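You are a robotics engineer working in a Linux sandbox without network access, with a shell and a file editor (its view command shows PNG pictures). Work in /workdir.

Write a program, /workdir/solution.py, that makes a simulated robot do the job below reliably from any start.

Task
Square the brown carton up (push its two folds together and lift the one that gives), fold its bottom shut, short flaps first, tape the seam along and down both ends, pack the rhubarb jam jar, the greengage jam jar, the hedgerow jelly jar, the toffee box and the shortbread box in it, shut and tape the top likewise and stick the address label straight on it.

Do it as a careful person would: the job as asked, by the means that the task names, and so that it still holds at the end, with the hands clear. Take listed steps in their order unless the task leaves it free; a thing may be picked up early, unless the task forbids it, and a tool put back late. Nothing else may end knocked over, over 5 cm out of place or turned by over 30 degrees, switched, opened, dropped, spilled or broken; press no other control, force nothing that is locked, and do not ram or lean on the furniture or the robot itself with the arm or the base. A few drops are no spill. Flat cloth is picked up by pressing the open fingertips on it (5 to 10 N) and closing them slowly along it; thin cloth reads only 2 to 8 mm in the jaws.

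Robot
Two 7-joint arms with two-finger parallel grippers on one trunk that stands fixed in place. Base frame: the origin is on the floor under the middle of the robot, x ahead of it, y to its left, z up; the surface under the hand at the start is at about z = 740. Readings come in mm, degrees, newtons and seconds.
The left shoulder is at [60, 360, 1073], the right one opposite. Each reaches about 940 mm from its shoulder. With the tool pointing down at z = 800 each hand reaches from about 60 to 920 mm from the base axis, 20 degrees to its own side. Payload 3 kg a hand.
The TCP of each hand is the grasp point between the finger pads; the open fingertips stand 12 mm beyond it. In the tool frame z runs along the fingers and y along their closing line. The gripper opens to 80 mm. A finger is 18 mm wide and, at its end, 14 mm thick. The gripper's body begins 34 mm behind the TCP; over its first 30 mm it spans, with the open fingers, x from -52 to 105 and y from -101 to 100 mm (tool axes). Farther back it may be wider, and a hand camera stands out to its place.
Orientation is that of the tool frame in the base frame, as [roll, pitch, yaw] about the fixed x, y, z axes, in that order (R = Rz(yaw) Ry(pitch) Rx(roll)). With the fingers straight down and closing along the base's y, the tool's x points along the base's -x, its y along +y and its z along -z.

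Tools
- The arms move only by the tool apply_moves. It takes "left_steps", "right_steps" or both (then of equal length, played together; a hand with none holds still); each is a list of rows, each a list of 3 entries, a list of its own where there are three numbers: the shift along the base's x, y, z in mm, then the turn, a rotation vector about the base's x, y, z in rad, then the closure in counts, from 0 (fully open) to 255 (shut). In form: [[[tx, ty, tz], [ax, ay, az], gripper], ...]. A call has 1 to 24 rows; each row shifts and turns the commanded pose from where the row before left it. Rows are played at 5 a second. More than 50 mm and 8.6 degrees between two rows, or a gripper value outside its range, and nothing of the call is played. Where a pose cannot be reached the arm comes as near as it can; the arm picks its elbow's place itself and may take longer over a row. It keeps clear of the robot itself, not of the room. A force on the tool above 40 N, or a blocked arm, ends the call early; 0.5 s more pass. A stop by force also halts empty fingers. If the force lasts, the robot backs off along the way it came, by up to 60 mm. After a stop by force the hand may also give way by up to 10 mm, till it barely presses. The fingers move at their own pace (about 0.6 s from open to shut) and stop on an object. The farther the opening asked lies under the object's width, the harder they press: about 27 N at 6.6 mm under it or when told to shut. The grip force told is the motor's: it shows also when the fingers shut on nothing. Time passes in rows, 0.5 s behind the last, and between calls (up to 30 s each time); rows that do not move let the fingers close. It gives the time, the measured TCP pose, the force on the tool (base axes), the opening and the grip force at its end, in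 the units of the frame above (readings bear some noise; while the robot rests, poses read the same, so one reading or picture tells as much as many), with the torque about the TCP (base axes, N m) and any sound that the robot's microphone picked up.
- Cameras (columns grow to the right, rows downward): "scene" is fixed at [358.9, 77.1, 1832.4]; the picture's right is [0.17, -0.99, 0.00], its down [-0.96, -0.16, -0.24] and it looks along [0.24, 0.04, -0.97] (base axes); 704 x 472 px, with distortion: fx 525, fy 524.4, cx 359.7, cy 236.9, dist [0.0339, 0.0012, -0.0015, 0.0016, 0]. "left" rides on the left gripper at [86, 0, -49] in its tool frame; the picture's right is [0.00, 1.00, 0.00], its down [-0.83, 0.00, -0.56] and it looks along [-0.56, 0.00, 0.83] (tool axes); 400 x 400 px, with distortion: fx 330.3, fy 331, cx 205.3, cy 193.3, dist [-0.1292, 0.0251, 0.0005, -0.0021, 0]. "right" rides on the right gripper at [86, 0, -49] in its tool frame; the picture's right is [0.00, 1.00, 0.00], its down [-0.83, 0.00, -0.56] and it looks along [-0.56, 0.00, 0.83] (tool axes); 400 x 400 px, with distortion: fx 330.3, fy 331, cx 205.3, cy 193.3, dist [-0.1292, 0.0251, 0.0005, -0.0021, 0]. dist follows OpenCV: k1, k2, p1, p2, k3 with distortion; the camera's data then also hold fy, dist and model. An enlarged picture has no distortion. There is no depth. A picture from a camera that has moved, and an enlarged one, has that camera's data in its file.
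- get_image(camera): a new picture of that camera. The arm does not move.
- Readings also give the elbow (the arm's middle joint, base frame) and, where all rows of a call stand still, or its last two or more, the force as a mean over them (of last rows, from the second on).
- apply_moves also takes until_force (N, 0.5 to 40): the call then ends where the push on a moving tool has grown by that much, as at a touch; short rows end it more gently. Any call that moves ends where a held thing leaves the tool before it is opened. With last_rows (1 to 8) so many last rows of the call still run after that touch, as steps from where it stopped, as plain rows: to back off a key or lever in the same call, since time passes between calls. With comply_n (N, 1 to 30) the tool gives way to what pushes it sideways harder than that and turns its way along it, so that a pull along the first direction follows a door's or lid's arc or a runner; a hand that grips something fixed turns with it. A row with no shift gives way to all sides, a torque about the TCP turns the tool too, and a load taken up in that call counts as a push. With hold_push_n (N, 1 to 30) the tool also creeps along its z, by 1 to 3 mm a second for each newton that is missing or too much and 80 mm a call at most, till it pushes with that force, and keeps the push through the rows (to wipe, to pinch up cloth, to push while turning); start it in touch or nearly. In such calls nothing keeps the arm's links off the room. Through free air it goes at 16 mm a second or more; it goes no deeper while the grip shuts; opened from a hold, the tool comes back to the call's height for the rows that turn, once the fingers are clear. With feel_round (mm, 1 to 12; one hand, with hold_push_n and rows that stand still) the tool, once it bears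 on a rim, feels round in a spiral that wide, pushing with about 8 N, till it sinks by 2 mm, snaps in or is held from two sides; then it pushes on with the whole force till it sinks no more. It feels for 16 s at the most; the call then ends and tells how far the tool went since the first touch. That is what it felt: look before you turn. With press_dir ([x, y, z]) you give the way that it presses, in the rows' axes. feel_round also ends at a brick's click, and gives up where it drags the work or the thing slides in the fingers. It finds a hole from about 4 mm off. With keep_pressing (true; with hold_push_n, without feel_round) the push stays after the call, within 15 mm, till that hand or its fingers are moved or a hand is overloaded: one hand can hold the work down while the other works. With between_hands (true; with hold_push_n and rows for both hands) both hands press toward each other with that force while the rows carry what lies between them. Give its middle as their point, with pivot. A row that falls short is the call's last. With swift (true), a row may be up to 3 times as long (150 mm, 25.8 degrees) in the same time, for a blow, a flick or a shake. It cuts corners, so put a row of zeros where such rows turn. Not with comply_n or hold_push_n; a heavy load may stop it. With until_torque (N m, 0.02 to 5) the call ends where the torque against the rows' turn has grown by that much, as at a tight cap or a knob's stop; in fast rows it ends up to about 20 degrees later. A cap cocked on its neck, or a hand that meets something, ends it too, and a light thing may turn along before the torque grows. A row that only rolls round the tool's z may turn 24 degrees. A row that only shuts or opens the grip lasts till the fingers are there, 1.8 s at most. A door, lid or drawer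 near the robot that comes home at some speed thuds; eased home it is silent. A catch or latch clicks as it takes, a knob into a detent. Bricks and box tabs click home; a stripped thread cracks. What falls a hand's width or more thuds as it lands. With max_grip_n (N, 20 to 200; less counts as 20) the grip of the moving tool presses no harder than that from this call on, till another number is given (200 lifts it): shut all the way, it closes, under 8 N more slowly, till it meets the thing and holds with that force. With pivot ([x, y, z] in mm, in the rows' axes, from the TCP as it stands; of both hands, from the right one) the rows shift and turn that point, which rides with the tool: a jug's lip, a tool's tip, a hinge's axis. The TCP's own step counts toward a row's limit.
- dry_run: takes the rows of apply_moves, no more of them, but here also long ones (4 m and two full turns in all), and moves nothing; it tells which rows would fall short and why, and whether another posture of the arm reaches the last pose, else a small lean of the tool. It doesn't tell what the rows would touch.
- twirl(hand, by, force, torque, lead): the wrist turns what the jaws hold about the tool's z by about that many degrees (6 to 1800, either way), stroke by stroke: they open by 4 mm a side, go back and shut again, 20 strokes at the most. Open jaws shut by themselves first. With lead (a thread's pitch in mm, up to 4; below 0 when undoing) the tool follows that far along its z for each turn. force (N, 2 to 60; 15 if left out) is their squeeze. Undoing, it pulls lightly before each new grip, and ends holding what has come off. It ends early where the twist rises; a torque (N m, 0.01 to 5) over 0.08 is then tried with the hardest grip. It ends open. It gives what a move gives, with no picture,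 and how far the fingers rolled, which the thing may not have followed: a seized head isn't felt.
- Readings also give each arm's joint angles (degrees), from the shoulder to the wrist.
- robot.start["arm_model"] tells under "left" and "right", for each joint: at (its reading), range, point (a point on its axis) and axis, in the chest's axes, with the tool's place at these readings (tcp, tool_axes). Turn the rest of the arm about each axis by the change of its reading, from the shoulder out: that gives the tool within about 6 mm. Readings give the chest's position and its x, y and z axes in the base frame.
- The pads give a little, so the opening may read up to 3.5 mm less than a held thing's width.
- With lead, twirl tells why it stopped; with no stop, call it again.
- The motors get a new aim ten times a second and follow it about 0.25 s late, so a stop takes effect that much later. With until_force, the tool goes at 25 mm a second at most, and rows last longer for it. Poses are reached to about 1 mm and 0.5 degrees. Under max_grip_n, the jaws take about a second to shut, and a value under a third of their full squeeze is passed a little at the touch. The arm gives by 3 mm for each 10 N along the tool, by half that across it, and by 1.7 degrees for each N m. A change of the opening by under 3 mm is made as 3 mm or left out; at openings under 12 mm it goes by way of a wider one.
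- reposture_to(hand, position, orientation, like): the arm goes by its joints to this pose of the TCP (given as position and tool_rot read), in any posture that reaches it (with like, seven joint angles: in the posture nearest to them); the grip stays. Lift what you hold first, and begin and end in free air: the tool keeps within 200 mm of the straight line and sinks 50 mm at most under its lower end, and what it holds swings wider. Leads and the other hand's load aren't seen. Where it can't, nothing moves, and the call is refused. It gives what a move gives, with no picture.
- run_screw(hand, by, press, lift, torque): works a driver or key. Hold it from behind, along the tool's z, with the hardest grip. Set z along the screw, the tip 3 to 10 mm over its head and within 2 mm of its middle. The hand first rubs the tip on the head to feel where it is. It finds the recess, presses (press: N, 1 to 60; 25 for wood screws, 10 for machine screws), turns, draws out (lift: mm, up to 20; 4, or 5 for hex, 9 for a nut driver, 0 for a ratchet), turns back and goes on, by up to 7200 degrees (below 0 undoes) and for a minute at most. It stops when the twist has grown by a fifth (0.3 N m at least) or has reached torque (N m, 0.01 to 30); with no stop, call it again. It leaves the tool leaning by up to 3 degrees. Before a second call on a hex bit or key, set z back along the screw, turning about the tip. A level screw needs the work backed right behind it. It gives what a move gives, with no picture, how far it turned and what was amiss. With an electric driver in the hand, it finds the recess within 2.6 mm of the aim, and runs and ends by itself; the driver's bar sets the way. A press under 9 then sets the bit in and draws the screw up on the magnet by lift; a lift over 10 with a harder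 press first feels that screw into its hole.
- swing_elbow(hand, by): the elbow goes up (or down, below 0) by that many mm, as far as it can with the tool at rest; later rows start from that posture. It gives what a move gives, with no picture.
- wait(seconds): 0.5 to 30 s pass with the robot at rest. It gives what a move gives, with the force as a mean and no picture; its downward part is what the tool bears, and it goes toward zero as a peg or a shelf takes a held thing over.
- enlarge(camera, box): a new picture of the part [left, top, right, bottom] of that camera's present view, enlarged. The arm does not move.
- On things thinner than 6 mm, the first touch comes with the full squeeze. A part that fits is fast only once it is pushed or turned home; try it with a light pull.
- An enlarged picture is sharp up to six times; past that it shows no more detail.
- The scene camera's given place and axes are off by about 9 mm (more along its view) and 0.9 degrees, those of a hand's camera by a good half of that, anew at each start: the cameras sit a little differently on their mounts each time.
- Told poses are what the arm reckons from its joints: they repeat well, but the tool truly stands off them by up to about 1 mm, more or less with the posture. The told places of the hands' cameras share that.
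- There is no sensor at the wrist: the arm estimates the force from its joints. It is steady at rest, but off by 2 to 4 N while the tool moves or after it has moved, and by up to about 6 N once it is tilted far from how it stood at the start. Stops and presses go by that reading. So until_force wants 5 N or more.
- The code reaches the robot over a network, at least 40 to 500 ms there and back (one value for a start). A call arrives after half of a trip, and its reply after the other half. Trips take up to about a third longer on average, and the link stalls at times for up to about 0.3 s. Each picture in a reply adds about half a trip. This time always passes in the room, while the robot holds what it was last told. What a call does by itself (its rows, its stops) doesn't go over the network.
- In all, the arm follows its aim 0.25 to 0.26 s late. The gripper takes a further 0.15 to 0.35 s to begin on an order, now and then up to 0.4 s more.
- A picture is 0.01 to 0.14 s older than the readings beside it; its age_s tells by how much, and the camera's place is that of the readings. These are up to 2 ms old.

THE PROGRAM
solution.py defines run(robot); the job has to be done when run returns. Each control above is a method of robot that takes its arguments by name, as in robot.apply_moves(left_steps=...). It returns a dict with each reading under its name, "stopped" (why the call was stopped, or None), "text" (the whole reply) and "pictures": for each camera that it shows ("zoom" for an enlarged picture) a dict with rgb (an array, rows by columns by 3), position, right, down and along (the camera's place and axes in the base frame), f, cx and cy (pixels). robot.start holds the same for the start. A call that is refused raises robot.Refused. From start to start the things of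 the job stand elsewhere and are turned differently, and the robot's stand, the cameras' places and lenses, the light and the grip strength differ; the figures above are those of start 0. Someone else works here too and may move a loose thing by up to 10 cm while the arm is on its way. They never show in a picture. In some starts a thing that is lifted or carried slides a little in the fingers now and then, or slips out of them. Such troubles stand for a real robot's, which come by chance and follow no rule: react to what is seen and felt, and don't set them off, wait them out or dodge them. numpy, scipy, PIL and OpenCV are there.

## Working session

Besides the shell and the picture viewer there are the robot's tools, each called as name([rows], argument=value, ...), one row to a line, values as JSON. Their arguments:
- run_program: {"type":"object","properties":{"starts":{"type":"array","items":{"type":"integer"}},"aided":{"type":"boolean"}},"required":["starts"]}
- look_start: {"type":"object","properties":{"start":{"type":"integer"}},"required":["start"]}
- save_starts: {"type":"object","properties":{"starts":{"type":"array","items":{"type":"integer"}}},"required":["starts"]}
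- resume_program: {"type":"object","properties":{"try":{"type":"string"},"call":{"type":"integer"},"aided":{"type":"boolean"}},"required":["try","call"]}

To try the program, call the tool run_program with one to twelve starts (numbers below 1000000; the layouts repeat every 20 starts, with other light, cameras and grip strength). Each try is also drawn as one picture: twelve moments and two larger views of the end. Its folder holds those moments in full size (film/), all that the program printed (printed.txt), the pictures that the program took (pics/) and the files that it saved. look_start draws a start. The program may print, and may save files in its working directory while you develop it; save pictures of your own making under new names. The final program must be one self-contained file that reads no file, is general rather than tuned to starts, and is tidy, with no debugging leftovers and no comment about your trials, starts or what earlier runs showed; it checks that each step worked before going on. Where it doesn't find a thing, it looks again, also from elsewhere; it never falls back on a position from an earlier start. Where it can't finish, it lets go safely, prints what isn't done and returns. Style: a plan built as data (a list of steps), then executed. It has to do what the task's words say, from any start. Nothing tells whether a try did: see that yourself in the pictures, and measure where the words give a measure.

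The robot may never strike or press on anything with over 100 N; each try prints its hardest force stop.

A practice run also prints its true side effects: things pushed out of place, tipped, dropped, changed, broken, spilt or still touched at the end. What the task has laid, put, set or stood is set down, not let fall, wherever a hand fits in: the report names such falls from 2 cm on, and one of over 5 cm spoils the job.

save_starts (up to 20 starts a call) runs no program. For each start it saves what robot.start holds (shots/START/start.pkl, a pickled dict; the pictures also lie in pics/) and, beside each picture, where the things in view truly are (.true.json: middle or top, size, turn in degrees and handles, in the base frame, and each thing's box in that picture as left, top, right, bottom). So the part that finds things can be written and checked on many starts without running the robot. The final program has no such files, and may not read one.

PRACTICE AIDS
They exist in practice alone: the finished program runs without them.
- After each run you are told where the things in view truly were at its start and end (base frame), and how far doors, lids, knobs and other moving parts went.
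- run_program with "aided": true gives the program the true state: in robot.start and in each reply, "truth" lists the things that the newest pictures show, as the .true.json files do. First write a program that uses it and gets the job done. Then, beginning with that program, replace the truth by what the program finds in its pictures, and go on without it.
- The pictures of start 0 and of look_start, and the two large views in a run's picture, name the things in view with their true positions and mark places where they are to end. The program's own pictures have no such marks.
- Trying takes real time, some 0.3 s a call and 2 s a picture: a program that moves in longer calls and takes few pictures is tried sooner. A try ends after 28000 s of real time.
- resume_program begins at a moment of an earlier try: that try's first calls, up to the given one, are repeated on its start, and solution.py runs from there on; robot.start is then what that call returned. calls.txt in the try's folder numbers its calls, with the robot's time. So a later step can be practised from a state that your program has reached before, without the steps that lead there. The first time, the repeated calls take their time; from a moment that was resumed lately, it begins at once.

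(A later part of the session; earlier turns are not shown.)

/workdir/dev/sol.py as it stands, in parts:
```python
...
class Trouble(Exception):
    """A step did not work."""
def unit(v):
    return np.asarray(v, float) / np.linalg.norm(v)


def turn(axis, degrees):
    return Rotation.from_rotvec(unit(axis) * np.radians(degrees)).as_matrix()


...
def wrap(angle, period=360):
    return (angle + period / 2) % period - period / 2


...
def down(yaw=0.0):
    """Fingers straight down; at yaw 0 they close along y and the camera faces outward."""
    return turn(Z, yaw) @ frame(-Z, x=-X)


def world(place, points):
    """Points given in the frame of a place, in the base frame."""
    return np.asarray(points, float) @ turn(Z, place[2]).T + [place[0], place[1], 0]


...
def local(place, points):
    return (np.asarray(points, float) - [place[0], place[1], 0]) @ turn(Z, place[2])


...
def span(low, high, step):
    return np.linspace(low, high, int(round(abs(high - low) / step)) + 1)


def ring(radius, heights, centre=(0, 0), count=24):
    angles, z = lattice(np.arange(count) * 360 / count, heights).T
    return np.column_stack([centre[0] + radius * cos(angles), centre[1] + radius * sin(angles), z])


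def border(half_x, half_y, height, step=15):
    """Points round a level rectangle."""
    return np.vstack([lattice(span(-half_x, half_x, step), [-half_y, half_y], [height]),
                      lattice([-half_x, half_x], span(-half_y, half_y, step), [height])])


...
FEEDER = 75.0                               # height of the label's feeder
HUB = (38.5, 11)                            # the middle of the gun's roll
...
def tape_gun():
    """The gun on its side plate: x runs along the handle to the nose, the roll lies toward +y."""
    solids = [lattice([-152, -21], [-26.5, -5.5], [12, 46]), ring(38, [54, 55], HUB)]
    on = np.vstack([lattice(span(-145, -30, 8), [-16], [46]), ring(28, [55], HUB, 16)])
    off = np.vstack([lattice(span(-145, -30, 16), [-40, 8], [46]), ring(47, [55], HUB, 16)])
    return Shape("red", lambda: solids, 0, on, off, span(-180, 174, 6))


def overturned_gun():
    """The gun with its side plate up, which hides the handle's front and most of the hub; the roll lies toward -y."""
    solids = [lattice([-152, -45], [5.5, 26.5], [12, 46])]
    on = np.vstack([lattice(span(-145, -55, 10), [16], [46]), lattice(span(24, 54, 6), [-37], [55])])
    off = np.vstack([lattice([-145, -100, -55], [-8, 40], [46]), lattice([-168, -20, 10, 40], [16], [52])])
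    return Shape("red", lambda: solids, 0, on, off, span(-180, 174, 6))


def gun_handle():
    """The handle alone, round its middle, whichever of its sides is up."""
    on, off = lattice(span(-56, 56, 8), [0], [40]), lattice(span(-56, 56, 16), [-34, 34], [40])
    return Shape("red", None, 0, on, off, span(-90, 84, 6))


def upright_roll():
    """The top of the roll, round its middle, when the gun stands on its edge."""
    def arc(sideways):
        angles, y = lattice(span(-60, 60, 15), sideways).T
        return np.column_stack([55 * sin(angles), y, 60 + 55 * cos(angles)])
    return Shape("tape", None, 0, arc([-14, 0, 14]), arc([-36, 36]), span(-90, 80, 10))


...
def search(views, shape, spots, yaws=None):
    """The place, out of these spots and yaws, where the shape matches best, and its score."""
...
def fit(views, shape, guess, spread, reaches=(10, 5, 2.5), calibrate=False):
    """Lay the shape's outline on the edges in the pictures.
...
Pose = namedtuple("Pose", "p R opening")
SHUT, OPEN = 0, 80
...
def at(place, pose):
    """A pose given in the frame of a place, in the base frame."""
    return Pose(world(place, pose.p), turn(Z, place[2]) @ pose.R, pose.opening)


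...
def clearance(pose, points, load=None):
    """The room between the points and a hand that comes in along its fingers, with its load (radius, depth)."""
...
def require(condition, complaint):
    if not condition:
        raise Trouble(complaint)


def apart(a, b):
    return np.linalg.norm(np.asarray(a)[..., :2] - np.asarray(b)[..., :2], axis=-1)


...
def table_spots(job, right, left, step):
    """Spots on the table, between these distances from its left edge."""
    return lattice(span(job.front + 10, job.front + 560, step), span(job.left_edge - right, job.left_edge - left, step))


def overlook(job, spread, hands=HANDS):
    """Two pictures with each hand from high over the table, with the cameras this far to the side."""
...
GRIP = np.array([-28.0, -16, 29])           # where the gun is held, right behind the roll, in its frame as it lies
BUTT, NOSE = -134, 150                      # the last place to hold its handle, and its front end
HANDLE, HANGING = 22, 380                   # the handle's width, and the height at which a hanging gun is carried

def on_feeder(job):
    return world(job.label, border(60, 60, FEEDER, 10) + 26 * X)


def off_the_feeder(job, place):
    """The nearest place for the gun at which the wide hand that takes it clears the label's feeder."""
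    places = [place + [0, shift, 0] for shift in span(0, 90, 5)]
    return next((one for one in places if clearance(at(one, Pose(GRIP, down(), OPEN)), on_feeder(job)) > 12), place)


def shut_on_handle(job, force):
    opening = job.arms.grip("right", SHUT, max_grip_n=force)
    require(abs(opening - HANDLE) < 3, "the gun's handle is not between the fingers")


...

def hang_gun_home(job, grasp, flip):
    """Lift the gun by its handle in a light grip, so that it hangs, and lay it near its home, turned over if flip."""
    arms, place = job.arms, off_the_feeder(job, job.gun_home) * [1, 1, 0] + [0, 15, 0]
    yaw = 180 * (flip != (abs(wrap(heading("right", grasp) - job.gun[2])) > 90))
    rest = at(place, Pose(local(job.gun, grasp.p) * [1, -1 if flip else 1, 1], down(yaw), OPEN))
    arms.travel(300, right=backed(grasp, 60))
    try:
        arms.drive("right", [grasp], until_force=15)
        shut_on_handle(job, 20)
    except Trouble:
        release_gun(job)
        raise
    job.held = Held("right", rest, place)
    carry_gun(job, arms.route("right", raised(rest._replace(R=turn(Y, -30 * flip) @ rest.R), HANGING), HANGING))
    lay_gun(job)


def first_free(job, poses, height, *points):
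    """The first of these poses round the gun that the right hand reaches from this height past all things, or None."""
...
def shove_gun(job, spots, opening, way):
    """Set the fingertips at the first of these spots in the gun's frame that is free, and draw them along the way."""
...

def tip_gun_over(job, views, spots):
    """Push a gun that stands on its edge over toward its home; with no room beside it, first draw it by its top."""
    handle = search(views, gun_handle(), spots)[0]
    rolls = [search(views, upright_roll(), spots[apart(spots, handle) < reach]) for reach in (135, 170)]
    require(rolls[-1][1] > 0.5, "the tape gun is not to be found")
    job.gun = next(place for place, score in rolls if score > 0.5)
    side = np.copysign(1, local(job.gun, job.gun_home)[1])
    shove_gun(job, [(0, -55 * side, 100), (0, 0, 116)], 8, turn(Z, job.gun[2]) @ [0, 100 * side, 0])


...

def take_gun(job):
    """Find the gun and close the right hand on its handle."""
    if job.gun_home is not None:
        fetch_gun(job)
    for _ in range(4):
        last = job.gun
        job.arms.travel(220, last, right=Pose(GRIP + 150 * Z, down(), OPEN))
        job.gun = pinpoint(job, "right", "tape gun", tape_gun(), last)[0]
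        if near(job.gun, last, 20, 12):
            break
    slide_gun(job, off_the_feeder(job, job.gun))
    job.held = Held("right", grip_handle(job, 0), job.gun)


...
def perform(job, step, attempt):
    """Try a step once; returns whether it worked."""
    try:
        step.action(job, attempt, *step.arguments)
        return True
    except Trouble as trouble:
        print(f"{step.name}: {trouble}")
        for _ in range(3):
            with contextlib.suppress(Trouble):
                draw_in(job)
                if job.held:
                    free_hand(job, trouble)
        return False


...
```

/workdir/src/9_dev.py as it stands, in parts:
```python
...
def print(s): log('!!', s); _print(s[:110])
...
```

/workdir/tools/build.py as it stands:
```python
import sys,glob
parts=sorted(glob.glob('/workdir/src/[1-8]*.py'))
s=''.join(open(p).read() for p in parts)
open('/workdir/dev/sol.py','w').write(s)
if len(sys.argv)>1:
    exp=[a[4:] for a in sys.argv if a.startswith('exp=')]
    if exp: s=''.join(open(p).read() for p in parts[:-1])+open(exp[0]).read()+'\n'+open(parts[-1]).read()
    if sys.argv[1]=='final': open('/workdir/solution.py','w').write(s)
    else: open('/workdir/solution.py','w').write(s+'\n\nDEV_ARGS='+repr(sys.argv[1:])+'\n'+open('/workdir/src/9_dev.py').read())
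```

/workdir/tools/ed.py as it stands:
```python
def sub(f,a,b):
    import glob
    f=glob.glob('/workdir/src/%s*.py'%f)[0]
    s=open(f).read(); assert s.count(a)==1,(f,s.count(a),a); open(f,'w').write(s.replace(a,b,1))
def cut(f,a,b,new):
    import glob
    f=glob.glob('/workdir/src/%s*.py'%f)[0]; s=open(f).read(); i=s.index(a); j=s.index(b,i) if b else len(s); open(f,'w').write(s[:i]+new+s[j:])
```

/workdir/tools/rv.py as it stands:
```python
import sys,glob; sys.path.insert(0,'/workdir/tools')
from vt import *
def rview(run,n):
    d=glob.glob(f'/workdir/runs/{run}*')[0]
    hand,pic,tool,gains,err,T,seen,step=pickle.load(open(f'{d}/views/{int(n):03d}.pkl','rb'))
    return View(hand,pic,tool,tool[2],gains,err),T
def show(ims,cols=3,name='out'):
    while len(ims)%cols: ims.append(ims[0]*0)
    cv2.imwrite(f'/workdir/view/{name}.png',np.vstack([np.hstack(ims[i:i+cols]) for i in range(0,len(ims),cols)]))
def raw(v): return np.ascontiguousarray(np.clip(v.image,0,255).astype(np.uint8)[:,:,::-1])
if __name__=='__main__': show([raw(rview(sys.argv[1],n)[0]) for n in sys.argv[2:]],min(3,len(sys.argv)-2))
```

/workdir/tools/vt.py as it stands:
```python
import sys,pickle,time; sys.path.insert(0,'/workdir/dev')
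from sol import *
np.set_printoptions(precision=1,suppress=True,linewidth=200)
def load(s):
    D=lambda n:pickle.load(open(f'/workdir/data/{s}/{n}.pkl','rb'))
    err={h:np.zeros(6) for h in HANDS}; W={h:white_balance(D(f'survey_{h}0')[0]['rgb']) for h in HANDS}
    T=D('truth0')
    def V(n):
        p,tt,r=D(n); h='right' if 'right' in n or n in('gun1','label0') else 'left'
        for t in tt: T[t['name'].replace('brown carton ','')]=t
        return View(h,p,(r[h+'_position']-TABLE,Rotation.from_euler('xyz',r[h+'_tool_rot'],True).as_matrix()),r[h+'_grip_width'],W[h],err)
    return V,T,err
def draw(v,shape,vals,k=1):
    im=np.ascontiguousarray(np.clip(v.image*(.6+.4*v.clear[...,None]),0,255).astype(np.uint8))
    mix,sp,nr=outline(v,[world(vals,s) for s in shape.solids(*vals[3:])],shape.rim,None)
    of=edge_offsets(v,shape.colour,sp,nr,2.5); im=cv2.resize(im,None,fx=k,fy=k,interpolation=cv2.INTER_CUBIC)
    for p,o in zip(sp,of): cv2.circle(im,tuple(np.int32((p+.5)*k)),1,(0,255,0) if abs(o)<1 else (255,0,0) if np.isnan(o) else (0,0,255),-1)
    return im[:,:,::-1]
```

run_program(starts=[70,52,57,79], aided=true)

```text
start 70: the program ran to its end; ended at 583 s after 251 calls; force stops 3, the hardest at 40 N; side effects: parcel gun on the floor; picture: runs/087_start70/film.png
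truly, at the start (base frame, mm): brown carton middle [615.0, -17.0, 742.0], turned -99.0 degrees; rhubarb jam jar middle [684.0, 194.0, 771.0], turned 172.0 degrees; brown carton inside top [571.0, -10.0, 823.0], turned -99.0 degrees; greengage jam jar middle [541.0, 341.0, 771.0], turned -164.0 degrees; hedgerow jelly jar middle [751.0, 338.0, 771.0], turned -71.0 degrees; toffee box middle [778.0, 215.0, 770.0], turned 135.0 degrees; shortbread box middle [505.0, 256.0, 767.0], turned -9.0 degrees; address label middle [663.0, -525.0, 815.0], turned -87.0 degrees; brown carton back bottom flap middle [499.0, -160.0, 751.0], turned to 0.0 degrees (shut 90.0, open 0.0); brown carton right bottom flap middle [498.0, -196.0, 745.0], turned to -0.0 degrees (shut 90.0, open 0.0); brown carton back wall middle [590.0, -175.0, 751.0], turned to 178.0 degrees (shut 90.0, open 0.0); brown carton right wall middle [584.0, -209.0, 745.0], turned to 2.0 degrees (shut 90.0, open 0.0); brown carton back top flap middle [680.0, -189.0, 751.0], turned to 0.0 degrees (shut 90.0, open 0.0); red tape gun middle [601.0, -366.0, 769.0], turned 1.0 degrees; brown carton front bottom flap middle [525.0, -2.0, 742.0], turned to 0.0 degrees (shut 90.0, open 0.0); brown carton left bottom flap middle [534.0, 32.0, 748.0], turned to 0.0 degrees (shut 90.0, open 0.0)
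truly, at the end (base frame, mm): brown carton middle [573.0, 74.0, 742.0], turned -89.0 degrees; rhubarb jam jar middle [725.0, 276.0, 771.0], turned 127.0 degrees; brown carton inside top [528.0, 73.0, 823.0], turned -89.0 degrees; greengage jam jar middle [516.0, 353.0, 771.0], turned -164.0 degrees; hedgerow jelly jar middle [751.0, 338.0, 771.0], turned -71.0 degrees; toffee box middle [780.0, 217.0, 770.0], turned 179.0 degrees; shortbread box middle [601.0, 354.0, 767.0], turned -1.0 degrees; address label middle [662.0, -526.0, 815.0], turned -86.0 degrees
truly, parts that move: brown carton back bottom flap turns from 90 (shut) to 0 (open) degrees: 0 at the start, 0 to 0 on the way, 0 at the end; brown carton right bottom flap turns from 90 (shut) to 0 (open) degrees: -0 at the start, -0 to -0 on the way, 0 at the end; brown carton back wall turns from 90 (shut) to 0 (open) degrees: 178 at the start, 178 to 178 on the way, 178 at the end; brown carton right wall turns from 90 (shut) to 0 (open) degrees: 2 at the start, 2 to 2 on the way, 2 at the end; brown carton back top flap turns from 90 (shut) to 0 (open) degrees: 0 at the start, 0 to 0 on the way, 0 at the end; brown carton front bottom flap turns from 90 (shut) to 0 (open) degrees: 0 at the start, 0 to 0.1 on the way, 0.1 at the end; brown carton left bottom flap turns from 90 (shut) to 0 (open) degrees: 0 at the start, 0 to 0 on the way, 0 at the end; brown carton left wall turns from 90 (shut) to 0 (open) degrees: 2 at the start, 2 to 2 on the way, 2 at the end
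stopped

start 52: the program ran to its end; ended at 368 s after 181 calls; force stops 3, the hardest at 40 N; side effects: none; picture: runs/087_start52/film.png
truly, at the start (base frame, mm): brown carton middle [488.0, 75.0, 742.0], turned -81.0 degrees; rhubarb jam jar middle [685.0, 273.0, 771.0], turned 56.0 degrees; brown carton inside top [444.0, 69.0, 823.0], turned -81.0 degrees; greengage jam jar middle [439.0, 388.0, 771.0], turned 173.0 degrees; hedgerow jelly jar middle [584.0, 382.0, 771.0], turned 67.0 degrees; toffee box middle [675.0, 177.0, 770.0], turned -125.0 degrees; shortbread box middle [388.0, 311.0, 767.0], turned -21.0 degrees; address label middle [591.0, -477.0, 815.0], turned -90.0 degrees; brown carton back top flap middle [603.0, -68.0, 751.0], turned to 0.0 degrees (shut 90.0, open 0.0); brown carton back wall middle [513.0, -83.0, 751.0], turned to 178.0 degrees (shut 90.0, open 0.0); red tape gun middle [544.0, -312.0, 769.0], turned 0.0 degrees; brown carton back bottom flap middle [423.0, -97.0, 751.0], turned to 0.0 degrees (shut 90.0, open 0.0); carton leaflet middle [856.0, -19.0, 873.0], turned -91.0 degrees; brown carton left wall middle [483.0, 110.0, 748.0], turned to 2.0 degrees (shut 90.0, open 0.0); brown carton left top flap middle [569.0, 124.0, 748.0], turned to 0.0 degrees (shut 90.0, open 0.0); brown carton front top flap middle [578.0, 90.0, 742.0], turned to 0.0 degrees (shut 90.0, open 0.0)
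truly, at the end (base frame, mm): brown carton middle [501.0, 112.0, 742.0], turned -89.0 degrees; rhubarb jam jar middle [782.0, 259.0, 771.0], turned 58.0 degrees; brown carton inside top [456.0, 111.0, 823.0], turned -89.0 degrees; greengage jam jar middle [439.0, 388.0, 771.0], turned 173.0 degrees; hedgerow jelly jar middle [584.0, 382.0, 771.0], turned 67.0 degrees; toffee box middle [698.0, 290.0, 770.0], turned -180.0 degrees; shortbread box middle [358.0, 312.0, 767.0], turned -91.0 degrees; address label middle [591.0, -477.0, 815.0], turned -90.0 degrees; red tape gun middle [547.0, -342.0, 767.0], turned 54.0 degrees; label feeder middle [617.0, -477.0, 777.0], turned -90.0 degrees; brown carton right bottom flap middle [416.0, -84.0, 745.0], turned to 0.0 degrees (shut 90.0, open 0.0); brown carton right wall middle [503.0, -83.0, 745.0], turned to 2.0 degrees (shut 90.0, open 0.0); brown carton right top flap middle [591.0, -82.0, 745.0], turned to 0.1 degrees (shut 90.0, open 0.0); brown carton back bottom flap middle [411.0, -49.0, 751.0], turned to 0.0 degrees (shut 90.0, open 0.0); brown carton back wall middle [503.0, -48.0, 751.0], turned to 178.0 degrees (shut 90.0, open 0.0); brown carton left bottom flap middle [413.0, 146.0, 748.0], turned to 0.0 degrees (shut 90.0, open 0.0)
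truly, parts that move: brown carton back top flap turns from 90 (shut) to 0 (open) degrees: 0 at the start, 0 to 0 on the way, 0 at the end; brown carton back wall turns from 90 (shut) to 0 (open) degrees: 178 at the start, 178 to 178 on the way, 178 at the end; brown carton back bottom flap turns from 90 (shut) to 0 (open) degrees: 0 at the start, 0 to 0 on the way, 0 at the end; brown carton left wall turns from 90 (shut) to 0 (open) degrees: 2 at the start, 2 to 2 on the way, 2 at the end; brown carton left top flap turns from 90 (shut) to 0 (open) degrees: 0 at the start, 0 to 0 on the way, 0 at the end; brown carton front top flap turns from 90 (shut) to 0 (open) degrees: 0 at the start, 0 to 0.1 on the way, 0.1 at the end; brown carton front bottom flap turns from 90 (shut) to 0 (open) degrees: 0 at the start, 0 to 0.1 on the way, 0.1 at the end; brown carton left bottom flap turns from 90 (shut) to 0 (open) degrees: 0 at the start, 0 to 0 on the way, 0 at the end
clear the work spot: the rhubarb jam jar is not between the fingers
stopped

start 57: the program ran to its end; ended at 392 s after 196 calls; force stops 3, the hardest at 41 N; side effects: none; picture: runs/087_start57/film.png
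truly, at the start (base frame, mm): brown carton middle [595.0, 236.0, 742.0], turned -109.0 degrees; rhubarb jam jar middle [479.0, 484.0, 771.0], turned 157.0 degrees; brown carton inside top [553.0, 251.0, 823.0], turned -109.0 degrees; greengage jam jar middle [430.0, 260.0, 771.0], turned -37.0 degrees; hedgerow jelly jar middle [372.0, 496.0, 771.0], turned 126.0 degrees; toffee box middle [684.0, 482.0, 770.0], turned 179.0 degrees; shortbread box middle [603.0, 439.0, 767.0], turned 78.0 degrees; address label middle [546.0, -329.0, 815.0], turned -91.0 degrees; brown carton back top flap middle [629.0, 55.0, 751.0], turned to 0.0 degrees (shut 90.0, open 0.0); red tape gun middle [578.0, -157.0, 769.0], turned 5.0 degrees; carton leaflet middle [867.0, 10.0, 873.0], turned -92.0 degrees; brown carton back wall middle [543.0, 85.0, 751.0], turned to 178.0 degrees (shut 90.0, open 0.0); brown carton back bottom flap middle [456.0, 115.0, 751.0], turned to 0.0 degrees (shut 90.0, open 0.0); brown carton front top flap middle [681.0, 206.0, 742.0], turned to 0.0 degrees (shut 90.0, open 0.0); brown carton left bottom flap middle [524.0, 298.0, 748.0], turned to 0.0 degrees (shut 90.0, open 0.0); brown carton left top flap middle [689.0, 240.0, 748.0], turned to 0.0 degrees (shut 90.0, open 0.0)
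truly, at the end (base frame, mm): brown carton middle [502.0, 268.0, 742.0], turned -90.0 degrees; rhubarb jam jar middle [437.0, 537.0, 771.0], turned -158.0 degrees; brown carton inside top [457.0, 268.0, 823.0], turned -90.0 degrees; greengage jam jar middle [701.0, 394.0, 771.0], turned -37.0 degrees; hedgerow jelly jar middle [359.0, 495.0, 771.0], turned 126.0 degrees; toffee box middle [684.0, 482.0, 770.0], turned 179.0 degrees; shortbread box middle [600.0, 532.0, 767.0], turned 0.0 degrees; address label middle [544.0, -332.0, 815.0], turned -89.0 degrees; label feeder middle [570.0, -332.0, 777.0], turned -89.0 degrees; red tape gun middle [598.0, -193.0, 769.0], turned 5.0 degrees; brown carton right top flap middle [591.0, 74.0, 745.0], turned to 0.0 degrees (shut 90.0, open 0.0); brown carton back bottom flap middle [412.0, 108.0, 751.0], turned to 0.0 degrees (shut 90.0, open 0.0); brown carton left bottom flap middle [414.0, 303.0, 748.0], turned to 0.1 degrees (shut 90.0, open 0.0); brown carton back wall middle [503.0, 108.0, 751.0], turned to 178.0 degrees (shut 90.0, open 0.0); brown carton left wall middle [502.0, 303.0, 748.0], turned to 2.0 degrees (shut 90.0, open 0.0); brown carton front bottom flap middle [411.0, 267.0, 742.0], turned to 0.1 degrees (shut 90.0, open 0.0)
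truly, parts that move: brown carton back top flap turns from 90 (shut) to 0 (open) degrees: 0 at the start, 0 to 0 on the way, 0 at the end; brown carton back wall turns from 90 (shut) to 0 (open) degrees: 178 at the start, 178 to 178 on the way, 178 at the end; brown carton back bottom flap turns from 90 (shut) to 0 (open) degrees: 0 at the start, 0 to 0 on the way, 0 at the end; brown carton front top flap turns from 90 (shut) to 0 (open) degrees: 0 at the start, 0 to 0.1 on the way, 0.1 at the end; brown carton left bottom flap turns from 90 (shut) to 0 (open) degrees: 0 at the start, 0 to 0.1 on the way, 0.1 at the end; brown carton left top flap turns from 90 (shut) to 0 (open) degrees: 0 at the start, 0 to 0 on the way, 0 at the end; brown carton right bottom flap turns from 90 (shut) to 0 (open) degrees: -0 at the start, -0 to -0 on the way, 0 at the end; brown carton right wall turns from 90 (shut) to 0 (open) degrees: 2 at the start, 2 to 2 on the way, 2 at the end
stopped

start 79: the program ran to its end; ended at 277 s after 144 calls; force stops 0; side effects: parcel gun is still touched; picture: runs/087_start79/film.png
truly, at the start (base frame, mm): brown carton middle [389.0, 151.0, 742.0], turned -79.0 degrees; rhubarb jam jar middle [396.0, 443.0, 771.0], turned 96.0 degrees; brown carton inside top [345.0, 142.0, 823.0], turned -79.0 degrees; greengage jam jar middle [509.0, 443.0, 771.0], turned 95.0 degrees; hedgerow jelly jar middle [483.0, 334.0, 771.0], turned 42.0 degrees; toffee box middle [589.0, 105.0, 770.0], turned 25.0 degrees; shortbread box middle [612.0, 369.0, 767.0], turned -88.0 degrees; address label middle [636.0, -374.0, 815.0], turned -92.0 degrees; brown carton back top flap middle [509.0, 11.0, 751.0], turned to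 0.0 degrees (shut 90.0, open 0.0); brown carton back wall middle [419.0, -7.0, 751.0], turned to 178.0 degrees (shut 90.0, open 0.0); red tape gun middle [512.0, -208.0, 769.0], turned -7.0 degrees; brown carton back bottom flap middle [329.0, -24.0, 751.0], turned to 0.0 degrees (shut 90.0, open 0.0); brown carton front top flap middle [479.0, 168.0, 742.0], turned to 0.0 degrees (shut 90.0, open 0.0); brown carton left top flap middle [468.0, 201.0, 748.0], turned to 0.0 degrees (shut 90.0, open 0.0); brown carton left wall middle [382.0, 185.0, 748.0], turned to 2.0 degrees (shut 90.0, open 0.0); brown carton front bottom flap middle [299.0, 133.0, 742.0], turned to 0.0 degrees (shut 90.0, open 0.0)
truly, at the end (base frame, mm): brown carton middle [498.0, 211.0, 742.0], turned -90.0 degrees; rhubarb jam jar middle [399.0, 481.0, 771.0], turned 95.0 degrees; brown carton inside top [454.0, 211.0, 823.0], turned -90.0 degrees; greengage jam jar middle [561.0, 481.0, 771.0], turned 94.0 degrees; hedgerow jelly jar middle [357.0, 379.0, 771.0], turned 42.0 degrees; toffee box middle [704.0, 447.0, 770.0], turned 25.0 degrees; shortbread box middle [639.0, 395.0, 767.0], turned -88.0 degrees; address label middle [636.0, -374.0, 815.0], turned -92.0 degrees; brown carton left bottom flap middle [411.0, 246.0, 748.0], turned to 0.0 degrees (shut 90.0, open 0.0); brown carton left wall middle [498.0, 246.0, 748.0], turned to 2.0 degrees (shut 90.0, open 0.0); brown carton left top flap middle [586.0, 246.0, 748.0], turned to 0.0 degrees (shut 90.0, open 0.0); brown carton front bottom flap middle [407.0, 211.0, 742.0], turned to 0.1 degrees (shut 90.0, open 0.0); brown carton front top flap middle [590.0, 211.0, 742.0], turned to 0.1 degrees (shut 90.0, open 0.0)
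truly, parts that move: brown carton back top flap turns from 90 (shut) to 0 (open) degrees: 0 at the start, 0 to 0 on the way, 0 at the end; brown carton back wall turns from 90 (shut) to 0 (open) degrees: 178 at the start, 178 to 178 on the way, 178 at the end; brown carton back bottom flap turns from 90 (shut) to 0 (open) degrees: 0 at the start, 0 to 0 on the way, 0 at the end; brown carton front top flap turns from 90 (shut) to 0 (open) degrees: 0 at the start, 0 to 0.1 on the way, 0.1 at the end; brown carton left top flap turns from 90 (shut) to 0 (open) degrees: 0 at the start, 0 to 0 on the way, 0 at the end; brown carton left wall turns from 90 (shut) to 0 (open) degrees: 2 at the start, 2 to 2 on the way, 2 at the end; brown carton front bottom flap turns from 90 (shut) to 0 (open) degrees: 0 at the start, 0 to 0.1 on the way, 0.1 at the end; brown carton left bottom flap turns from 90 (shut) to 0 (open) degrees: 0 at the start, 0 to 0 on the way, 0 at the end
stopped
```

```bash
cd /workdir; for s in 70 52 57 79; do echo "--- $s"; grep -E "GUN|HANG|DRAG|DROP|search tape|!!|== 6|moved red" runs/087_start$s/log.txt | cut -c1-160; done
```

```text
--- 70
== 6 square the carton up @96 t=170 
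  DROP edge stopped in row 24 (right hand): the force on the tool passed its limit at 40 N (the readings are from after the stop)
  DROP edge stopped in row 24 (right hand): the force on the tool passed its limit at 40 N (the readings are from after the stop)
  DROP edge stopped in row 24 (right hand): the force on the tool passed its limit at 40 N (the readings are from after the stop)
   moved red tape gun 630,-340,1025 -> 628,-338,1005 t91 seen 162
  DROP 19 600,-339,297 dropped for the test
   moved red tape gun 600,-375,1063 -> 630,-429,769 t0 seen 167
  HANG [-134.  -16.   29.] 26.48278987361755 False
  GUN hung 607,-352,29 yaw -0 tilt 0 z 0,58 seen 181 est [ 601.2 -353.2    0. ]
  DROP 14 580,-345,252 dropped for the test
   moved red tape gun 602,-362,1032 -> 452,-277,782 t93 seen 197
   search tape 27 [ 497.7 -315.1  -40. ] 0.74
   search tape 27 [ 497.7 -315.1  -40. ] 0.74
  DRAG [ 497.7 -315.1  -40. ] [(0, np.float64(-55.0), 100), (0, 0, 116)] 8 [64.3 76.6  0. ]
   moved red tape gun 450,-281,781 -> 455,-287,784 t90 seen 204
   moved red tape gun 455,-287,784 -> 507,-223,786 t90 seen 205
  GUN dragged 505,-223,45 yaw 0 tilt 90 z -81,171 seen 207 est [ 497.7 -315.1  -40. ]
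   search tape 27 [ 537.5 -226.8  -10. ] 0.80
   search tape 27 [ 569.4 -234.8  -10. ] 0.85
  DRAG [ 537.5 -226.8  -10. ] [(0, np.float64(55.0), 100), (0, 0, 116)] 8 [-17.4 -98.5   0. ]
   moved red tape gun 505,-223,785 -> 459,-337,769 t0 seen 213
  GUN dragged 459,-337,29 yaw -46 tilt 0 z 0,58 seen 215 est [ 537.5 -226.8  -10. ]
  HANG [-134.  -16.   29.] -46.02701432424249 False
  GUN hung 607,-351,29 yaw 0 tilt 0 z 0,58 seen 227 est [ 601.2 -353.2    0. ]
  DROP 18 592,-331,288 dropped for the test
!! reposture_to was refused: it found no way there; nothing moved
   search tape 27 [ 410. -620.  -90.] 0.00
   search tape 27 [ 410. -620.  -90.] 0.00
!! the tape gun is not to be found
   search tape 27 [ 410. -620.  -90.] 0.00
   search tape 27 [ 410. -620.  -90.] 0.00
!! the tape gun is not to be found
--- 52
!! clear the work spot: the rhubarb jam jar is not between the fingers
== 6 square the carton up @87 t=144 
  DROP edge stopped in row 24 (right hand): the force on the tool passed its limit at 40 N (the readings are from after the stop)
  DROP edge stopped in row 24 (right hand): the force on the tool passed its limit at 40 N (the readings are from after the stop)
  DROP edge stopped in row 24 (right hand): the force on the tool passed its limit at 40 N (the readings are from after the stop)
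   moved red tape gun 580,-278,1029 -> 583,-278,1002 t90 seen 153
  DROP 19 538,-280,297 dropped for the test
   moved red tape gun 567,-308,1063 -> 548,-341,769 t179 seen 158
  HANG [-134.   16.   29.] 55.95424642944704 True
!! stopped in row 2 (right hand): the force on the tool changed by as much as was asked
  HANG [-134.   16.   29.] 52.561710302152335 True
!! stopped in row 2 (right hand): the force on the tool changed by as much as was asked
  HANG [-134.   16.   29.] 55.93467517273143 True
!! stopped in row 2 (right hand): the force on the tool changed by as much as was asked
--- 57
== 6 square the carton up @96 t=161 
  DROP edge stopped in row 24 (right hand): the force on the tool passed its limit at 41 N (the readings are from after the stop)
  DROP edge stopped in row 24 (right hand): the force on the tool passed its limit at 40 N (the readings are from after the stop)
  DROP edge stopped in row 24 (right hand): the force on the tool passed its limit at 40 N (the readings are from after the stop)
  DROP 18 563,-117,288 dropped for the test
   moved red tape gun 578,-139,1063 -> 598,-193,769 t0 seen 173
  HANG [-134.  -16.   29.] 5.3665930964948245 False
!! stopped in row 2 (right hand): the force on the tool changed by as much as was asked
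  HANG [-134.  -16.   29.] 5.682423303644754 False
!! stopped in row 2 (right hand): the force on the tool changed by as much as was asked
  HANG [-134.  -16.   29.] 5.506819212683354 False
!! stopped in row 2 (right hand): the force on the tool changed by as much as was asked
--- 79
== 6 square the carton up @107 t=201 
   moved red tape gun 530,-223,876 -> 538,-223,848 t90 seen 117
   moved red tape gun 538,-223,848 -> 425,-243,844 t93 seen 118
  DROP edge edge
   moved red tape gun 425,-242,843 -> 447,-244,993 t96 seen 120
   moved red tape gun 447,-244,993 -> 306,-128,781 t90 seen 121
   search tape 27 [ 337.8 -139.   -20. ] 0.67
   search tape 27 [ 337.8 -139.   -20. ] 0.67
  DRAG [ 337.8 -139.   -20. ] [(0, np.float64(55.0), 100), (0, 0, 116)] 8 [-34.2 -94.    0. ]
   moved red tape gun 306,-128,782 -> 284,-200,784 t81 seen 130
   moved red tape gun 284,-200,784 -> 228,-170,736 t67 seen 131
  GUN dragged 228,-170,-4 yaw -181 tilt 67 z -166,158 seen 132 est [ 337.8 -139.   -20. ]
   search tape 27 [ 274.  -227.3    0. ] 0.34
   search tape 27 [ 274.  -227.3    0. ] 0.34
!! the tape gun is not to be found
   search tape 27 [ 274.  -211.3   20. ] 0.30
   search tape 27 [ 274.  -211.3   20. ] 0.30
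!! the tape gun is not to be found
   search tape 27 [ 274.  -227.3   20. ] 0.30
   search tape 27 [ 274.  -227.3   20. ] 0.30
!! the tape gun is not to be found
```

```bash
cd /workdir; for s in 57 52; do grep -m1 -B3 -A6 "HANG" runs/087_start$s/log.txt | cut -c1-200; done; rm -f view/out.png; python3 - <<'EOF'
import sys,os; sys.path.insert(0,'/workdir/tools')
from rv import *
ims=[]
for r in ('087_start57','087_start52'):
    ns=sorted(int(f[:3]) for f in os.listdir(f'/workdir/runs/{r}/views'))
    for n in ns[-2:]: ims.append(raw(rview(r,n)[0]))
show(ims,4)
import pickle
for r in ('087_start57','087_start52'): print(pickle.load(open(f'/workdir/runs/{r}/state6.pkl','rb'))[1]['label'])
EOF
```

```text
   search red 31 [ 597.  -191.3    6. ] 1.00
   search red 16 [ 533.2 -231.5 -144. ] 0.72
   fit red [ 597.  -191.3    6. ] -> [ 597.2 -196.7    5.4] [87 86]
  HANG [-134.  -16.   29.] 5.3665930964948245 False
180 hang_gun_home:1510 appl |r 465,-225,89 F-1,-0,1 w50 q-6,10,23,151,-12,20,22 (502,268,742 y-90.0 t0) Bw178 ['stops so far: 3, the hardest at 41 N'] 
181 hang_gun_home:1512 appl |r 465,-225,39 F-0,1,3 w50 q2,20,12,149,-24,13,31 (502,268,742 y-90.0 t0) Bw178 ['stops so far: 3, the hardest at 41 N'] stopped in row 2 (right hand): the force on the too
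182 release_gun:1464 appl |r 459,-225,179 F0,1,-2 w80 q-6,-7,26,152,5,34,10 (502,268,742 y-90.0 t0) Bw178 ['stops so far: 3, the hardest at 41 N'] 
!! stopped in row 2 (right hand): the force on the tool changed by as much as was asked
183 overlook:692 appl |r 422,-250,582 F-0,0,-0 w80 q-8,-15,17,94,9,120,11 (502,268,742 y-90.0 t0)  ['stops so far: 3, the hardest at 41 N'] 
185 overlook:692 appl |r 523,-249,534 F-1,1,0 w80 q-8,-12,18,100,5,95,10 (502,268,742 y-90.0 t0)  ['stops so far: 3, the hardest at 41 N'] 
   search red 31 [ 433.5 -479.8 -126. ] 0.44
   search red 16 [ 545.1 -335.3   54. ] 1.00
   fit red [ 545.1 -335.3   54. ] -> [ 542.7 -334.4   56. ] [73 69]
  HANG [-134.   16.   29.] 55.95424642944704 True
165 hang_gun_home:1510 appl |r 454,-437,90 F1,-0,0 w50 q5,7,-15,156,8,18,-73 (501,112,742 y-89.0 t0) Bw178 ['stops so far: 3, the hardest at 40 N'] 
166 hang_gun_home:1512 appl |r 455,-436,41 F-0,1,0 w50 q0,17,-8,154,16,10,-79 (501,112,742 y-89.0 t0) Bw178 ['stops so far: 3, the hardest at 40 N'] stopped in row 2 (right hand): the force on the too
167 release_gun:1464 appl |r 451,-441,180 F1,1,-0 w80 q4,-10,-16,156,-4,34,-65 (501,112,742 y-89.0 t0) Bw178 ['stops so far: 3, the hardest at 40 N'] 
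!! stopped in row 2 (right hand): the force on the tool changed by as much as was asked
168 overlook:692 appl |r 422,-250,583 F0,-0,0 w80 q0,-14,11,94,7,121,13 (501,112,742 y-89.0 t0)  ['stops so far: 3, the hardest at 40 N'] 
170 overlook:692 appl |r 522,-251,535 F1,1,-0 w80 q0,-11,11,100,3,95,11 (501,112,742 y-89.0 t0)  ['stops so far: 3, the hardest at 40 N'] 
[ 546.1 -330.8   -0.6]
[ 591.3 -475.7    0.3]
```

View /workdir/view/out.png

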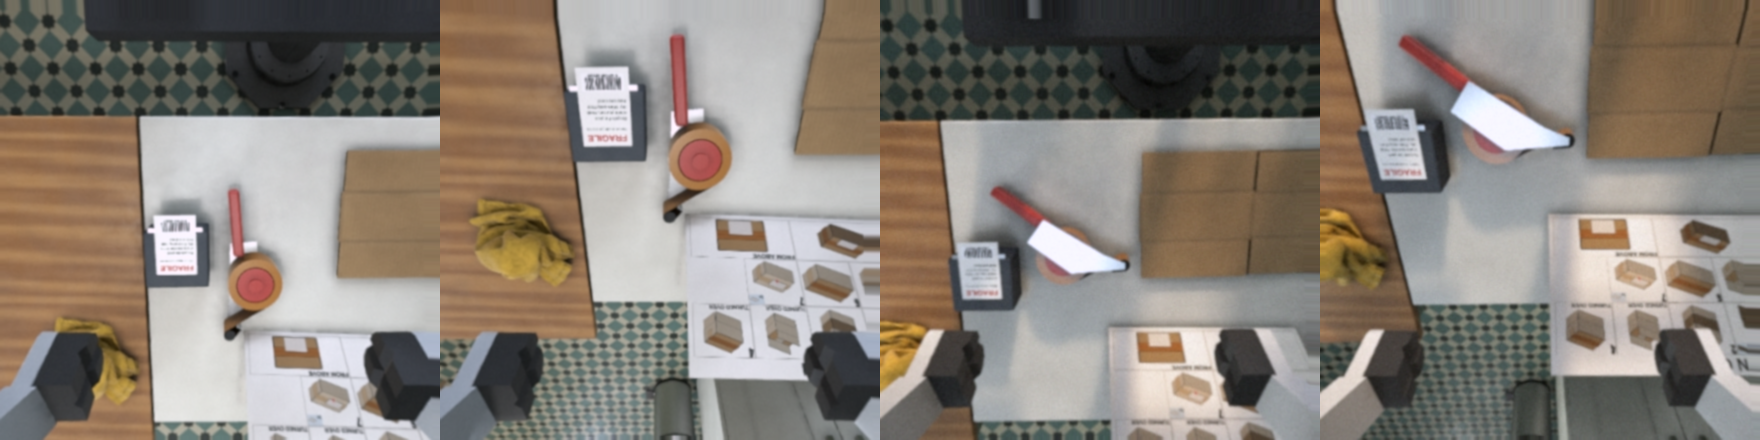

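```bash
cd /workdir; cat > /tmp/e6.py <<'EOF'
import sys; sys.path.insert(0,'/workdir/tools')
from ed import *
sub('70','''    return world(job.label, border(60, 60, FEEDER, 10) + 26 * X)''','''    """Points round the feeder's top and round the label, whose free end juts out."""
    return world(job.label, np.vstack([border(60, 60, FEEDER, 10) + 26 * X, border(59, 40, FEEDER, 10)]))''')
sub('70','''def hang_gun_home(job, grasp, flip):
    """Lift the gun by its handle in a light grip, so that it hangs, and lay it near its home, turned over if flip."""
    arms, place = job.arms, off_the_feeder(job, job.gun_home) * [1, 1, 0] + [0, 15, 0]
    yaw =''','''def hang_gun(job, grasp, place, flip):
    """Lift the gun by its handle in a light grip, so that it hangs, and lay it at the place, turned over if flip."""
    arms = job.arms
    yaw =''')
cut('70','def tip_gun_over(job','def take_gun(job):','''def toward(job, place):
    """A stretch of the way from the gun toward a place."""
    return unit((place - job.gun) * [1, 1, 0]) * np.clip(apart(place, job.gun), 50, 120)


def tip_gun_over(job, views, spots, place):
    """Draw a gun that stands on its edge near the place by its top or, when it is there, push it over."""
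    handle = search(views, gun_handle(), spots)[0]
    rolls = [search(views, upright_roll(), spots[apart(spots, handle) < reach]) for reach in (135, 170)]
    require(rolls[-1][1] > 0.5, "the tape gun is not to be found")
    job.gun = next(roll for roll, score in rolls if score > 0.5)
    top, side = (0, 0, 116), np.copysign(1, local(job.gun, place)[1])
    if apart(job.gun, place) > 130:
        shove_gun(job, [top], 8, toward(job, place))
    else:
        shove_gun(job, [(0, -55 * side, 100), top], 8, turn(Z, job.gun[2]) @ [0, 100 * side, 0])


def fetch_gun(job):
    """Find the gun after a mishap, and bring it back near its home with the proper side up."""
    shapes = {1: tape_gun(), -1: overturned_gun()}
    place = off_the_feeder(job, job.gun_home) * [1, 1, 0] + [0, 15, 0]
    for _ in range(6):
        views, spots = overlook(job, 250, ["right"]), table_spots(job, 1000, 350, 8)
        guess, score, face = max(((*search(views, shape, spots), face) for face, shape in shapes.items()),
                                 key=lambda found: found[1])
        if score < 0.87:
            tip_gun_over(job, views, spots, place)
            continue
        job.gun = fit(views, shapes[face], guess, [10, 10, 8])[0]
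        if (face > 0 and apart(job.gun, job.gun_home) < 110 and abs(wrap(job.gun[2] - job.gun_home[2])) < 30
                and first_free(job, [Pose(GRIP + 17 * Z, down(), OPEN)], 220)):
            return
        hub = np.array([HUB[0], face * HUB[1], 62])
        grasp = first_free(job, [Pose(np.array([x, face * GRIP[1], GRIP[2]]), down(yaw) @ turn(Y, tilt), 50)
                                 for x in (BUTT, -100, -66) for tilt in (0, 20, -20) for yaw in (0, 180)],
                           HANGING, world(job.gun, ring(55, [58], hub)))
        if grasp:
            hang_gun(job, grasp, place, face < 0 and local(job.gun, grasp.p)[0] < BUTT + 1)
        else:
            shove_gun(job, [hub], 40, toward(job, place))
    raise Trouble("the tape gun does not come back to its place")


''')
sub('80','''    except Trouble as trouble:
        print(''','''    except (Trouble, ValueError, cv2.error) as trouble:
        print(''')
EOF
python3 /tmp/e6.py; python3 tools/build.py; sed -n '/^def hang_gun/,/^def toward/p' src/70_tape.py; cat > /tmp/t3.py <<'EOF'
import sys,glob,pickle,os; sys.path.insert(0,'/workdir/dev')
from sol import *
import sol
seen=set()
for f in sorted(glob.glob('/workdir/runs/0[78]*/state3.pkl')):
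    st=pickle.load(open(f,'rb'))[1]; lay=int(f.split('start')[1].split('/')[0])%20
    if lay in seen: continue
    seen.add(lay)
    class J: pass
    j=J(); j.__dict__.update(st)
    new=off_the_feeder(j,j.gun)[1]-j.gun[1]
    o=sol.on_feeder; sol.on_feeder=lambda job: world(job.label, border(60, 60, FEEDER, 10) + 26 * X)
    old=off_the_feeder(j,j.gun)[1]-j.gun[1]; sol.on_feeder=o
    pl=off_the_feeder(j,j.gun)*[1,1,0]+[0,15,0]
    cl=[round(clearance(at(pl,Pose(np.array([x,-16,29.]),down(),OPEN)),on_feeder(j))) for x in (BUTT,-100,-66)]
    print(lay,(j.label-j.gun).round(),'shift',round(old),round(new),'hang rest clearance',cl)
EOF
python3 /tmp/t3.py
```

```text
def hang_gun(job, grasp, place, flip):
    """Lift the gun by its handle in a light grip, so that it hangs, and lay it at the place, turned over if flip."""
    arms = job.arms
    yaw = 180 * (flip != (abs(wrap(heading("right", grasp) - job.gun[2])) > 90))
    rest = at(place, Pose(local(job.gun, grasp.p) * [1, -1 if flip else 1, 1], down(yaw), OPEN))
    arms.travel(300, right=backed(grasp, 60))
    try:
        arms.drive("right", [grasp], until_force=15)
        shut_on_handle(job, 20)
    except Trouble:
        release_gun(job)
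        raise
    job.held = Held("right", rest, place)
    carry_gun(job, arms.route("right", raised(rest._replace(R=turn(Y, -30 * flip) @ rest.R), HANGING), HANGING))
    lay_gun(job)


def first_free(job, poses, height, *points):
    """The first of these poses round the gun that the right hand reaches from this height past all things, or None."""
    carton = [border(OUTER_L + 5, OUTER_W + 10, level) for level in (20, BOTTOM_UP)]
    left_hand = [ring(120, [300], job.anchor.p)] if job.anchor else []
    points = np.vstack([on_leaflet(job, 10), on_feeder(job), world(job.carton, np.vstack(carton)), *left_hand, *points])
    return next((pose for pose in (at(job.gun, pose) for pose in poses) if clearance(pose, points) > 3
                 and reachable("right", pose) and reachable("right", raised(pose, height))), None)


def shove_gun(job, spots, opening, way):
    """Set the fingertips at the first of these spots in the gun's frame that is free, and draw them along the way."""
    arms = job.arms
    start = first_free(job, [Pose(np.array(spot, float), down(yaw) @ turn(Y, tilt), opening) for spot in spots
                             for tilt in (0, 12, -12, 20, -20) for yaw in span(0, 345, 15)], 220)
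    require(start, "the tape gun lies where it cannot be taken")
    arms.travel(220, right=backed(start, 40))
    arms.drive("right", [start], step=4, rest=2)
    arms.drive("right", [moved(start, way)], step=10)
    arms.drive("right", [raised(arms.aim["right"], 220)], step=20)


def toward(job, place):
9 [ -30. -214.   12.] shift 0 0 hang rest clearance [52, 52, 51]
13 [ -13. -188.   -1.] shift 5 5 hang rest clearance [50, 30, 30]
1 [  22. -188.  -12.] shift 10 10 hang rest clearance [67, 56, 36]
3 [  65. -153.    0.] shift 0 20 hang rest clearance [70, 64, 44]
6 [  69. -148.   -6.] shift 0 25 hang rest clearance [74, 64, 48]
7 [  11. -170.   -1.] shift 20 20 hang rest clearance [59, 47, 28]
10 [  68. -158.    3.] shift 0 10 hang rest clearance [71, 64, 45]
11 [  70. -140.   -6.] shift 0 30 hang rest clearance [75, 64, 49]
12 [  55. -166.    0.] shift 0 5 hang rest clearance [64, 64, 34]
14 [  84. -174.   -8.] shift 0 0 hang rest clearance [90, 64, 63]
15 [  53. -170.   -0.] shift 0 0 hang rest clearance [64, 64, 32]
16 [   5. -162.    5.] shift 30 30 hang rest clearance [52, 43, 29]
18 [  17. -155.   -7.] shift 40 40 hang rest clearance [64, 52, 33]
5 [   9. -148.   -2.] shift 45 45 hang rest clearance [57, 48, 30]
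8 [ -13. -160.   -6.] shift 35 35 hang rest clearance [53, 33, 33]
19 [ 133. -161.    4.] shift 0 0 hang rest clearance [137, 104, 71]
0 [  55. -168.   -0.] shift 0 5 hang rest clearance [64, 64, 34]
2 [  65. -142.   -6.] shift 0 30 hang rest clearance [70, 64, 44]
4 [  60. -152.    0.] shift 0 20 hang rest clearance [65, 64, 39]
17 [ -26. -169.   -7.] shift 30 30 hang rest clearance [47, 36, 36]
```

```bash
cd /workdir; cat > /tmp/e7.py <<'EOF'
import sys; sys.path.insert(0,'/workdir/tools')
from ed import *
cut('70','def on_feeder(job):','def shut_on_handle','''def on_feeder(job):
    """Points round the feeder's top, with a margin, and round the label, whose free end juts out."""
    return world(job.label, np.vstack([border(69, 69, FEEDER + 9, 10) + 26 * X, border(57, 38, FEEDER, 10)]))


def off_the_feeder(job, place):
    """The nearest place for the gun at which the wide hand that takes it clears the label's feeder."""
    places = [place + [0, shift, 0] for shift in span(0, 90, 5)]
    return next((one for one in places if clearance(at(one, Pose(GRIP, down(), OPEN)), on_feeder(job)) > 3), place)


''')
sub('70','border(69, 69, FEEDER + 9, 10)','border(69, 69, FEEDER, 10)')
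EOF
python3 /tmp/e7.py; python3 tools/build.py; sed -i 's/o=sol.on_feeder; sol.on_feeder=lambda job: world(job.label, border(60, 60, FEEDER, 10) + 26 \* X)/o=sol.on_feeder; sol.on_feeder=lambda job: world(job.label, border(69, 69, FEEDER, 10) + 26 * X)/' /tmp/t3.py; python3 /tmp/t3.py
```

```text
9 [ -30. -214.   12.] shift 0 0 hang rest clearance [43, 43, 42]
13 [ -13. -188.   -1.] shift 5 5 hang rest clearance [50, 21, 21]
1 [  22. -188.  -12.] shift 10 10 hang rest clearance [64, 51, 27]
3 [  65. -153.    0.] shift 0 0 hang rest clearance [72, 64, 46]
6 [  69. -148.   -6.] shift 0 10 hang rest clearance [76, 64, 50]
7 [  11. -170.   -1.] shift 20 20 hang rest clearance [61, 41, 18]
10 [  68. -158.    3.] shift 0 0 hang rest clearance [73, 64, 47]
11 [  70. -140.   -6.] shift 0 20 hang rest clearance [77, 64, 51]
12 [  55. -166.    0.] shift 0 0 hang rest clearance [64, 64, 36]
14 [  84. -174.   -8.] shift 0 0 hang rest clearance [92, 64, 64]
15 [  53. -170.   -0.] shift 0 0 hang rest clearance [64, 64, 34]
16 [   5. -162.    5.] shift 30 30 hang rest clearance [54, 34, 20]
18 [  17. -155.   -7.] shift 40 40 hang rest clearance [64, 47, 23]
5 [   9. -148.   -2.] shift 45 45 hang rest clearance [59, 40, 21]
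8 [ -13. -160.   -6.] shift 35 35 hang rest clearance [50, 24, 24]
19 [ 133. -161.    4.] shift 0 0 hang rest clearance [139, 106, 73]
0 [  55. -168.   -0.] shift 0 0 hang rest clearance [64, 64, 36]
2 [  65. -142.   -6.] shift 0 20 hang rest clearance [72, 64, 46]
4 [  60. -152.    0.] shift 0 10 hang rest clearance [67, 64, 41]
17 [ -26. -169.   -7.] shift 30 30 hang rest clearance [38, 27, 27]
```

```bash
cd /workdir; grep -B9 -A6 "REFUSED" runs/087_start70/log.txt | cut -c1-230; grep -c REFUSED runs/0[678]*/log.txt | grep -v ":0"
```

```text
235 grip_handle:1449 appl |r 570,-368,29 F-2,1,-0 w80 q-8,28,6,133,-9,20,5 (573,74,742 y-89.0 t0) Bw178 ['stops so far: 3, the hardest at 40 N'] 
236 grip_handle:1450 appl |r 579,-367,29 F0,0,-1 w65 q-8,29,6,131,-9,21,5 (573,74,742 y-89.0 t0) Bw178 ['stops so far: 3, the hardest at 40 N'] 
237 shut_on_handle:1439 appl |r 579,-367,29 F0,-0,-1 w22g38 q-8,29,6,131,-9,21,5 <red  -29,17,-0 t0> (573,74,742 y-89.0 t0) Bw178 ['stops so far: 3, the hardest at 40 N'] 
238 cutplay:1886 appl |r 592,-330,288 F-2,4,-11 w30g22 q-39,24,21,117,69,97,-43 <red  -37,2,2 t91> (573,74,742 y-89.0 t0) Bw178 ['stops so far: 3, the hardest at 40 N'] 
239 cutplay:1886 appl |r 592,-330,288 F-2,3,-10 w46g9 q-39,24,21,117,69,97,-44 <red  -36,-23,2 t90> (573,74,742 y-89.0 t0) Bw178 ['stops so far: 3, the hardest at 40 N'] 
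240 cutplay:1886 wait (573,74,742 y-89.0 t0) Bw178 ['stops so far: 3, the hardest at 40 N'] 
241 cutplay:1886 appl |r 592,-330,289 F-2,3,-10 w28g38 q-39,24,21,117,69,97,-43 <red  -31,2,1 t90> (573,74,742 y-89.0 t0) Bw178 ['stops so far: 3, the hardest at 40 N'] 
  DROP 18 592,-331,288 dropped for the test
242 free_hand:1962 appl |r 592,-330,329 F0,2,-11 w28g38 q-40,19,21,118,71,99,-40 <red  -30,3,-0 t90> (573,74,742 y-89.0 t0) Bw178 ['stops so far: 3, the hardest at 40 N'] 
243 reposture_to REFUSED it found no way there; nothing moved
!! reposture_to was refused: it found no way there; nothing moved
244 overlook:692 appl |r 422,-249,584 F-1,0,-0 w80 q-34,-18,37,93,13,123,5 (573,74,742 y-89.0 t0)  ['heard: thud, thud, thud', 'stops so far: 3, the hardest at 40 N'] 
246 overlook:692 appl |r 522,-248,535 F-1,-1,-0 w80 q-36,-15,41,100,10,97,5 (573,74,742 y-89.0 t0)  ['stops so far: 3, the hardest at 40 N'] 
   search red 31 [ 410. -291.  -30.] 0.23
   search red 16 [ 410.  -331.1  -30. ] 0.38
   search red 15 [ 410. -620.  -90.] 0.00
runs/063_start45/log.txt:2
runs/084_start55/log.txt:1
runs/084_start56/log.txt:1
runs/084_start70/log.txt:1
runs/084_start81/log.txt:1
runs/087_start70/log.txt:1
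```

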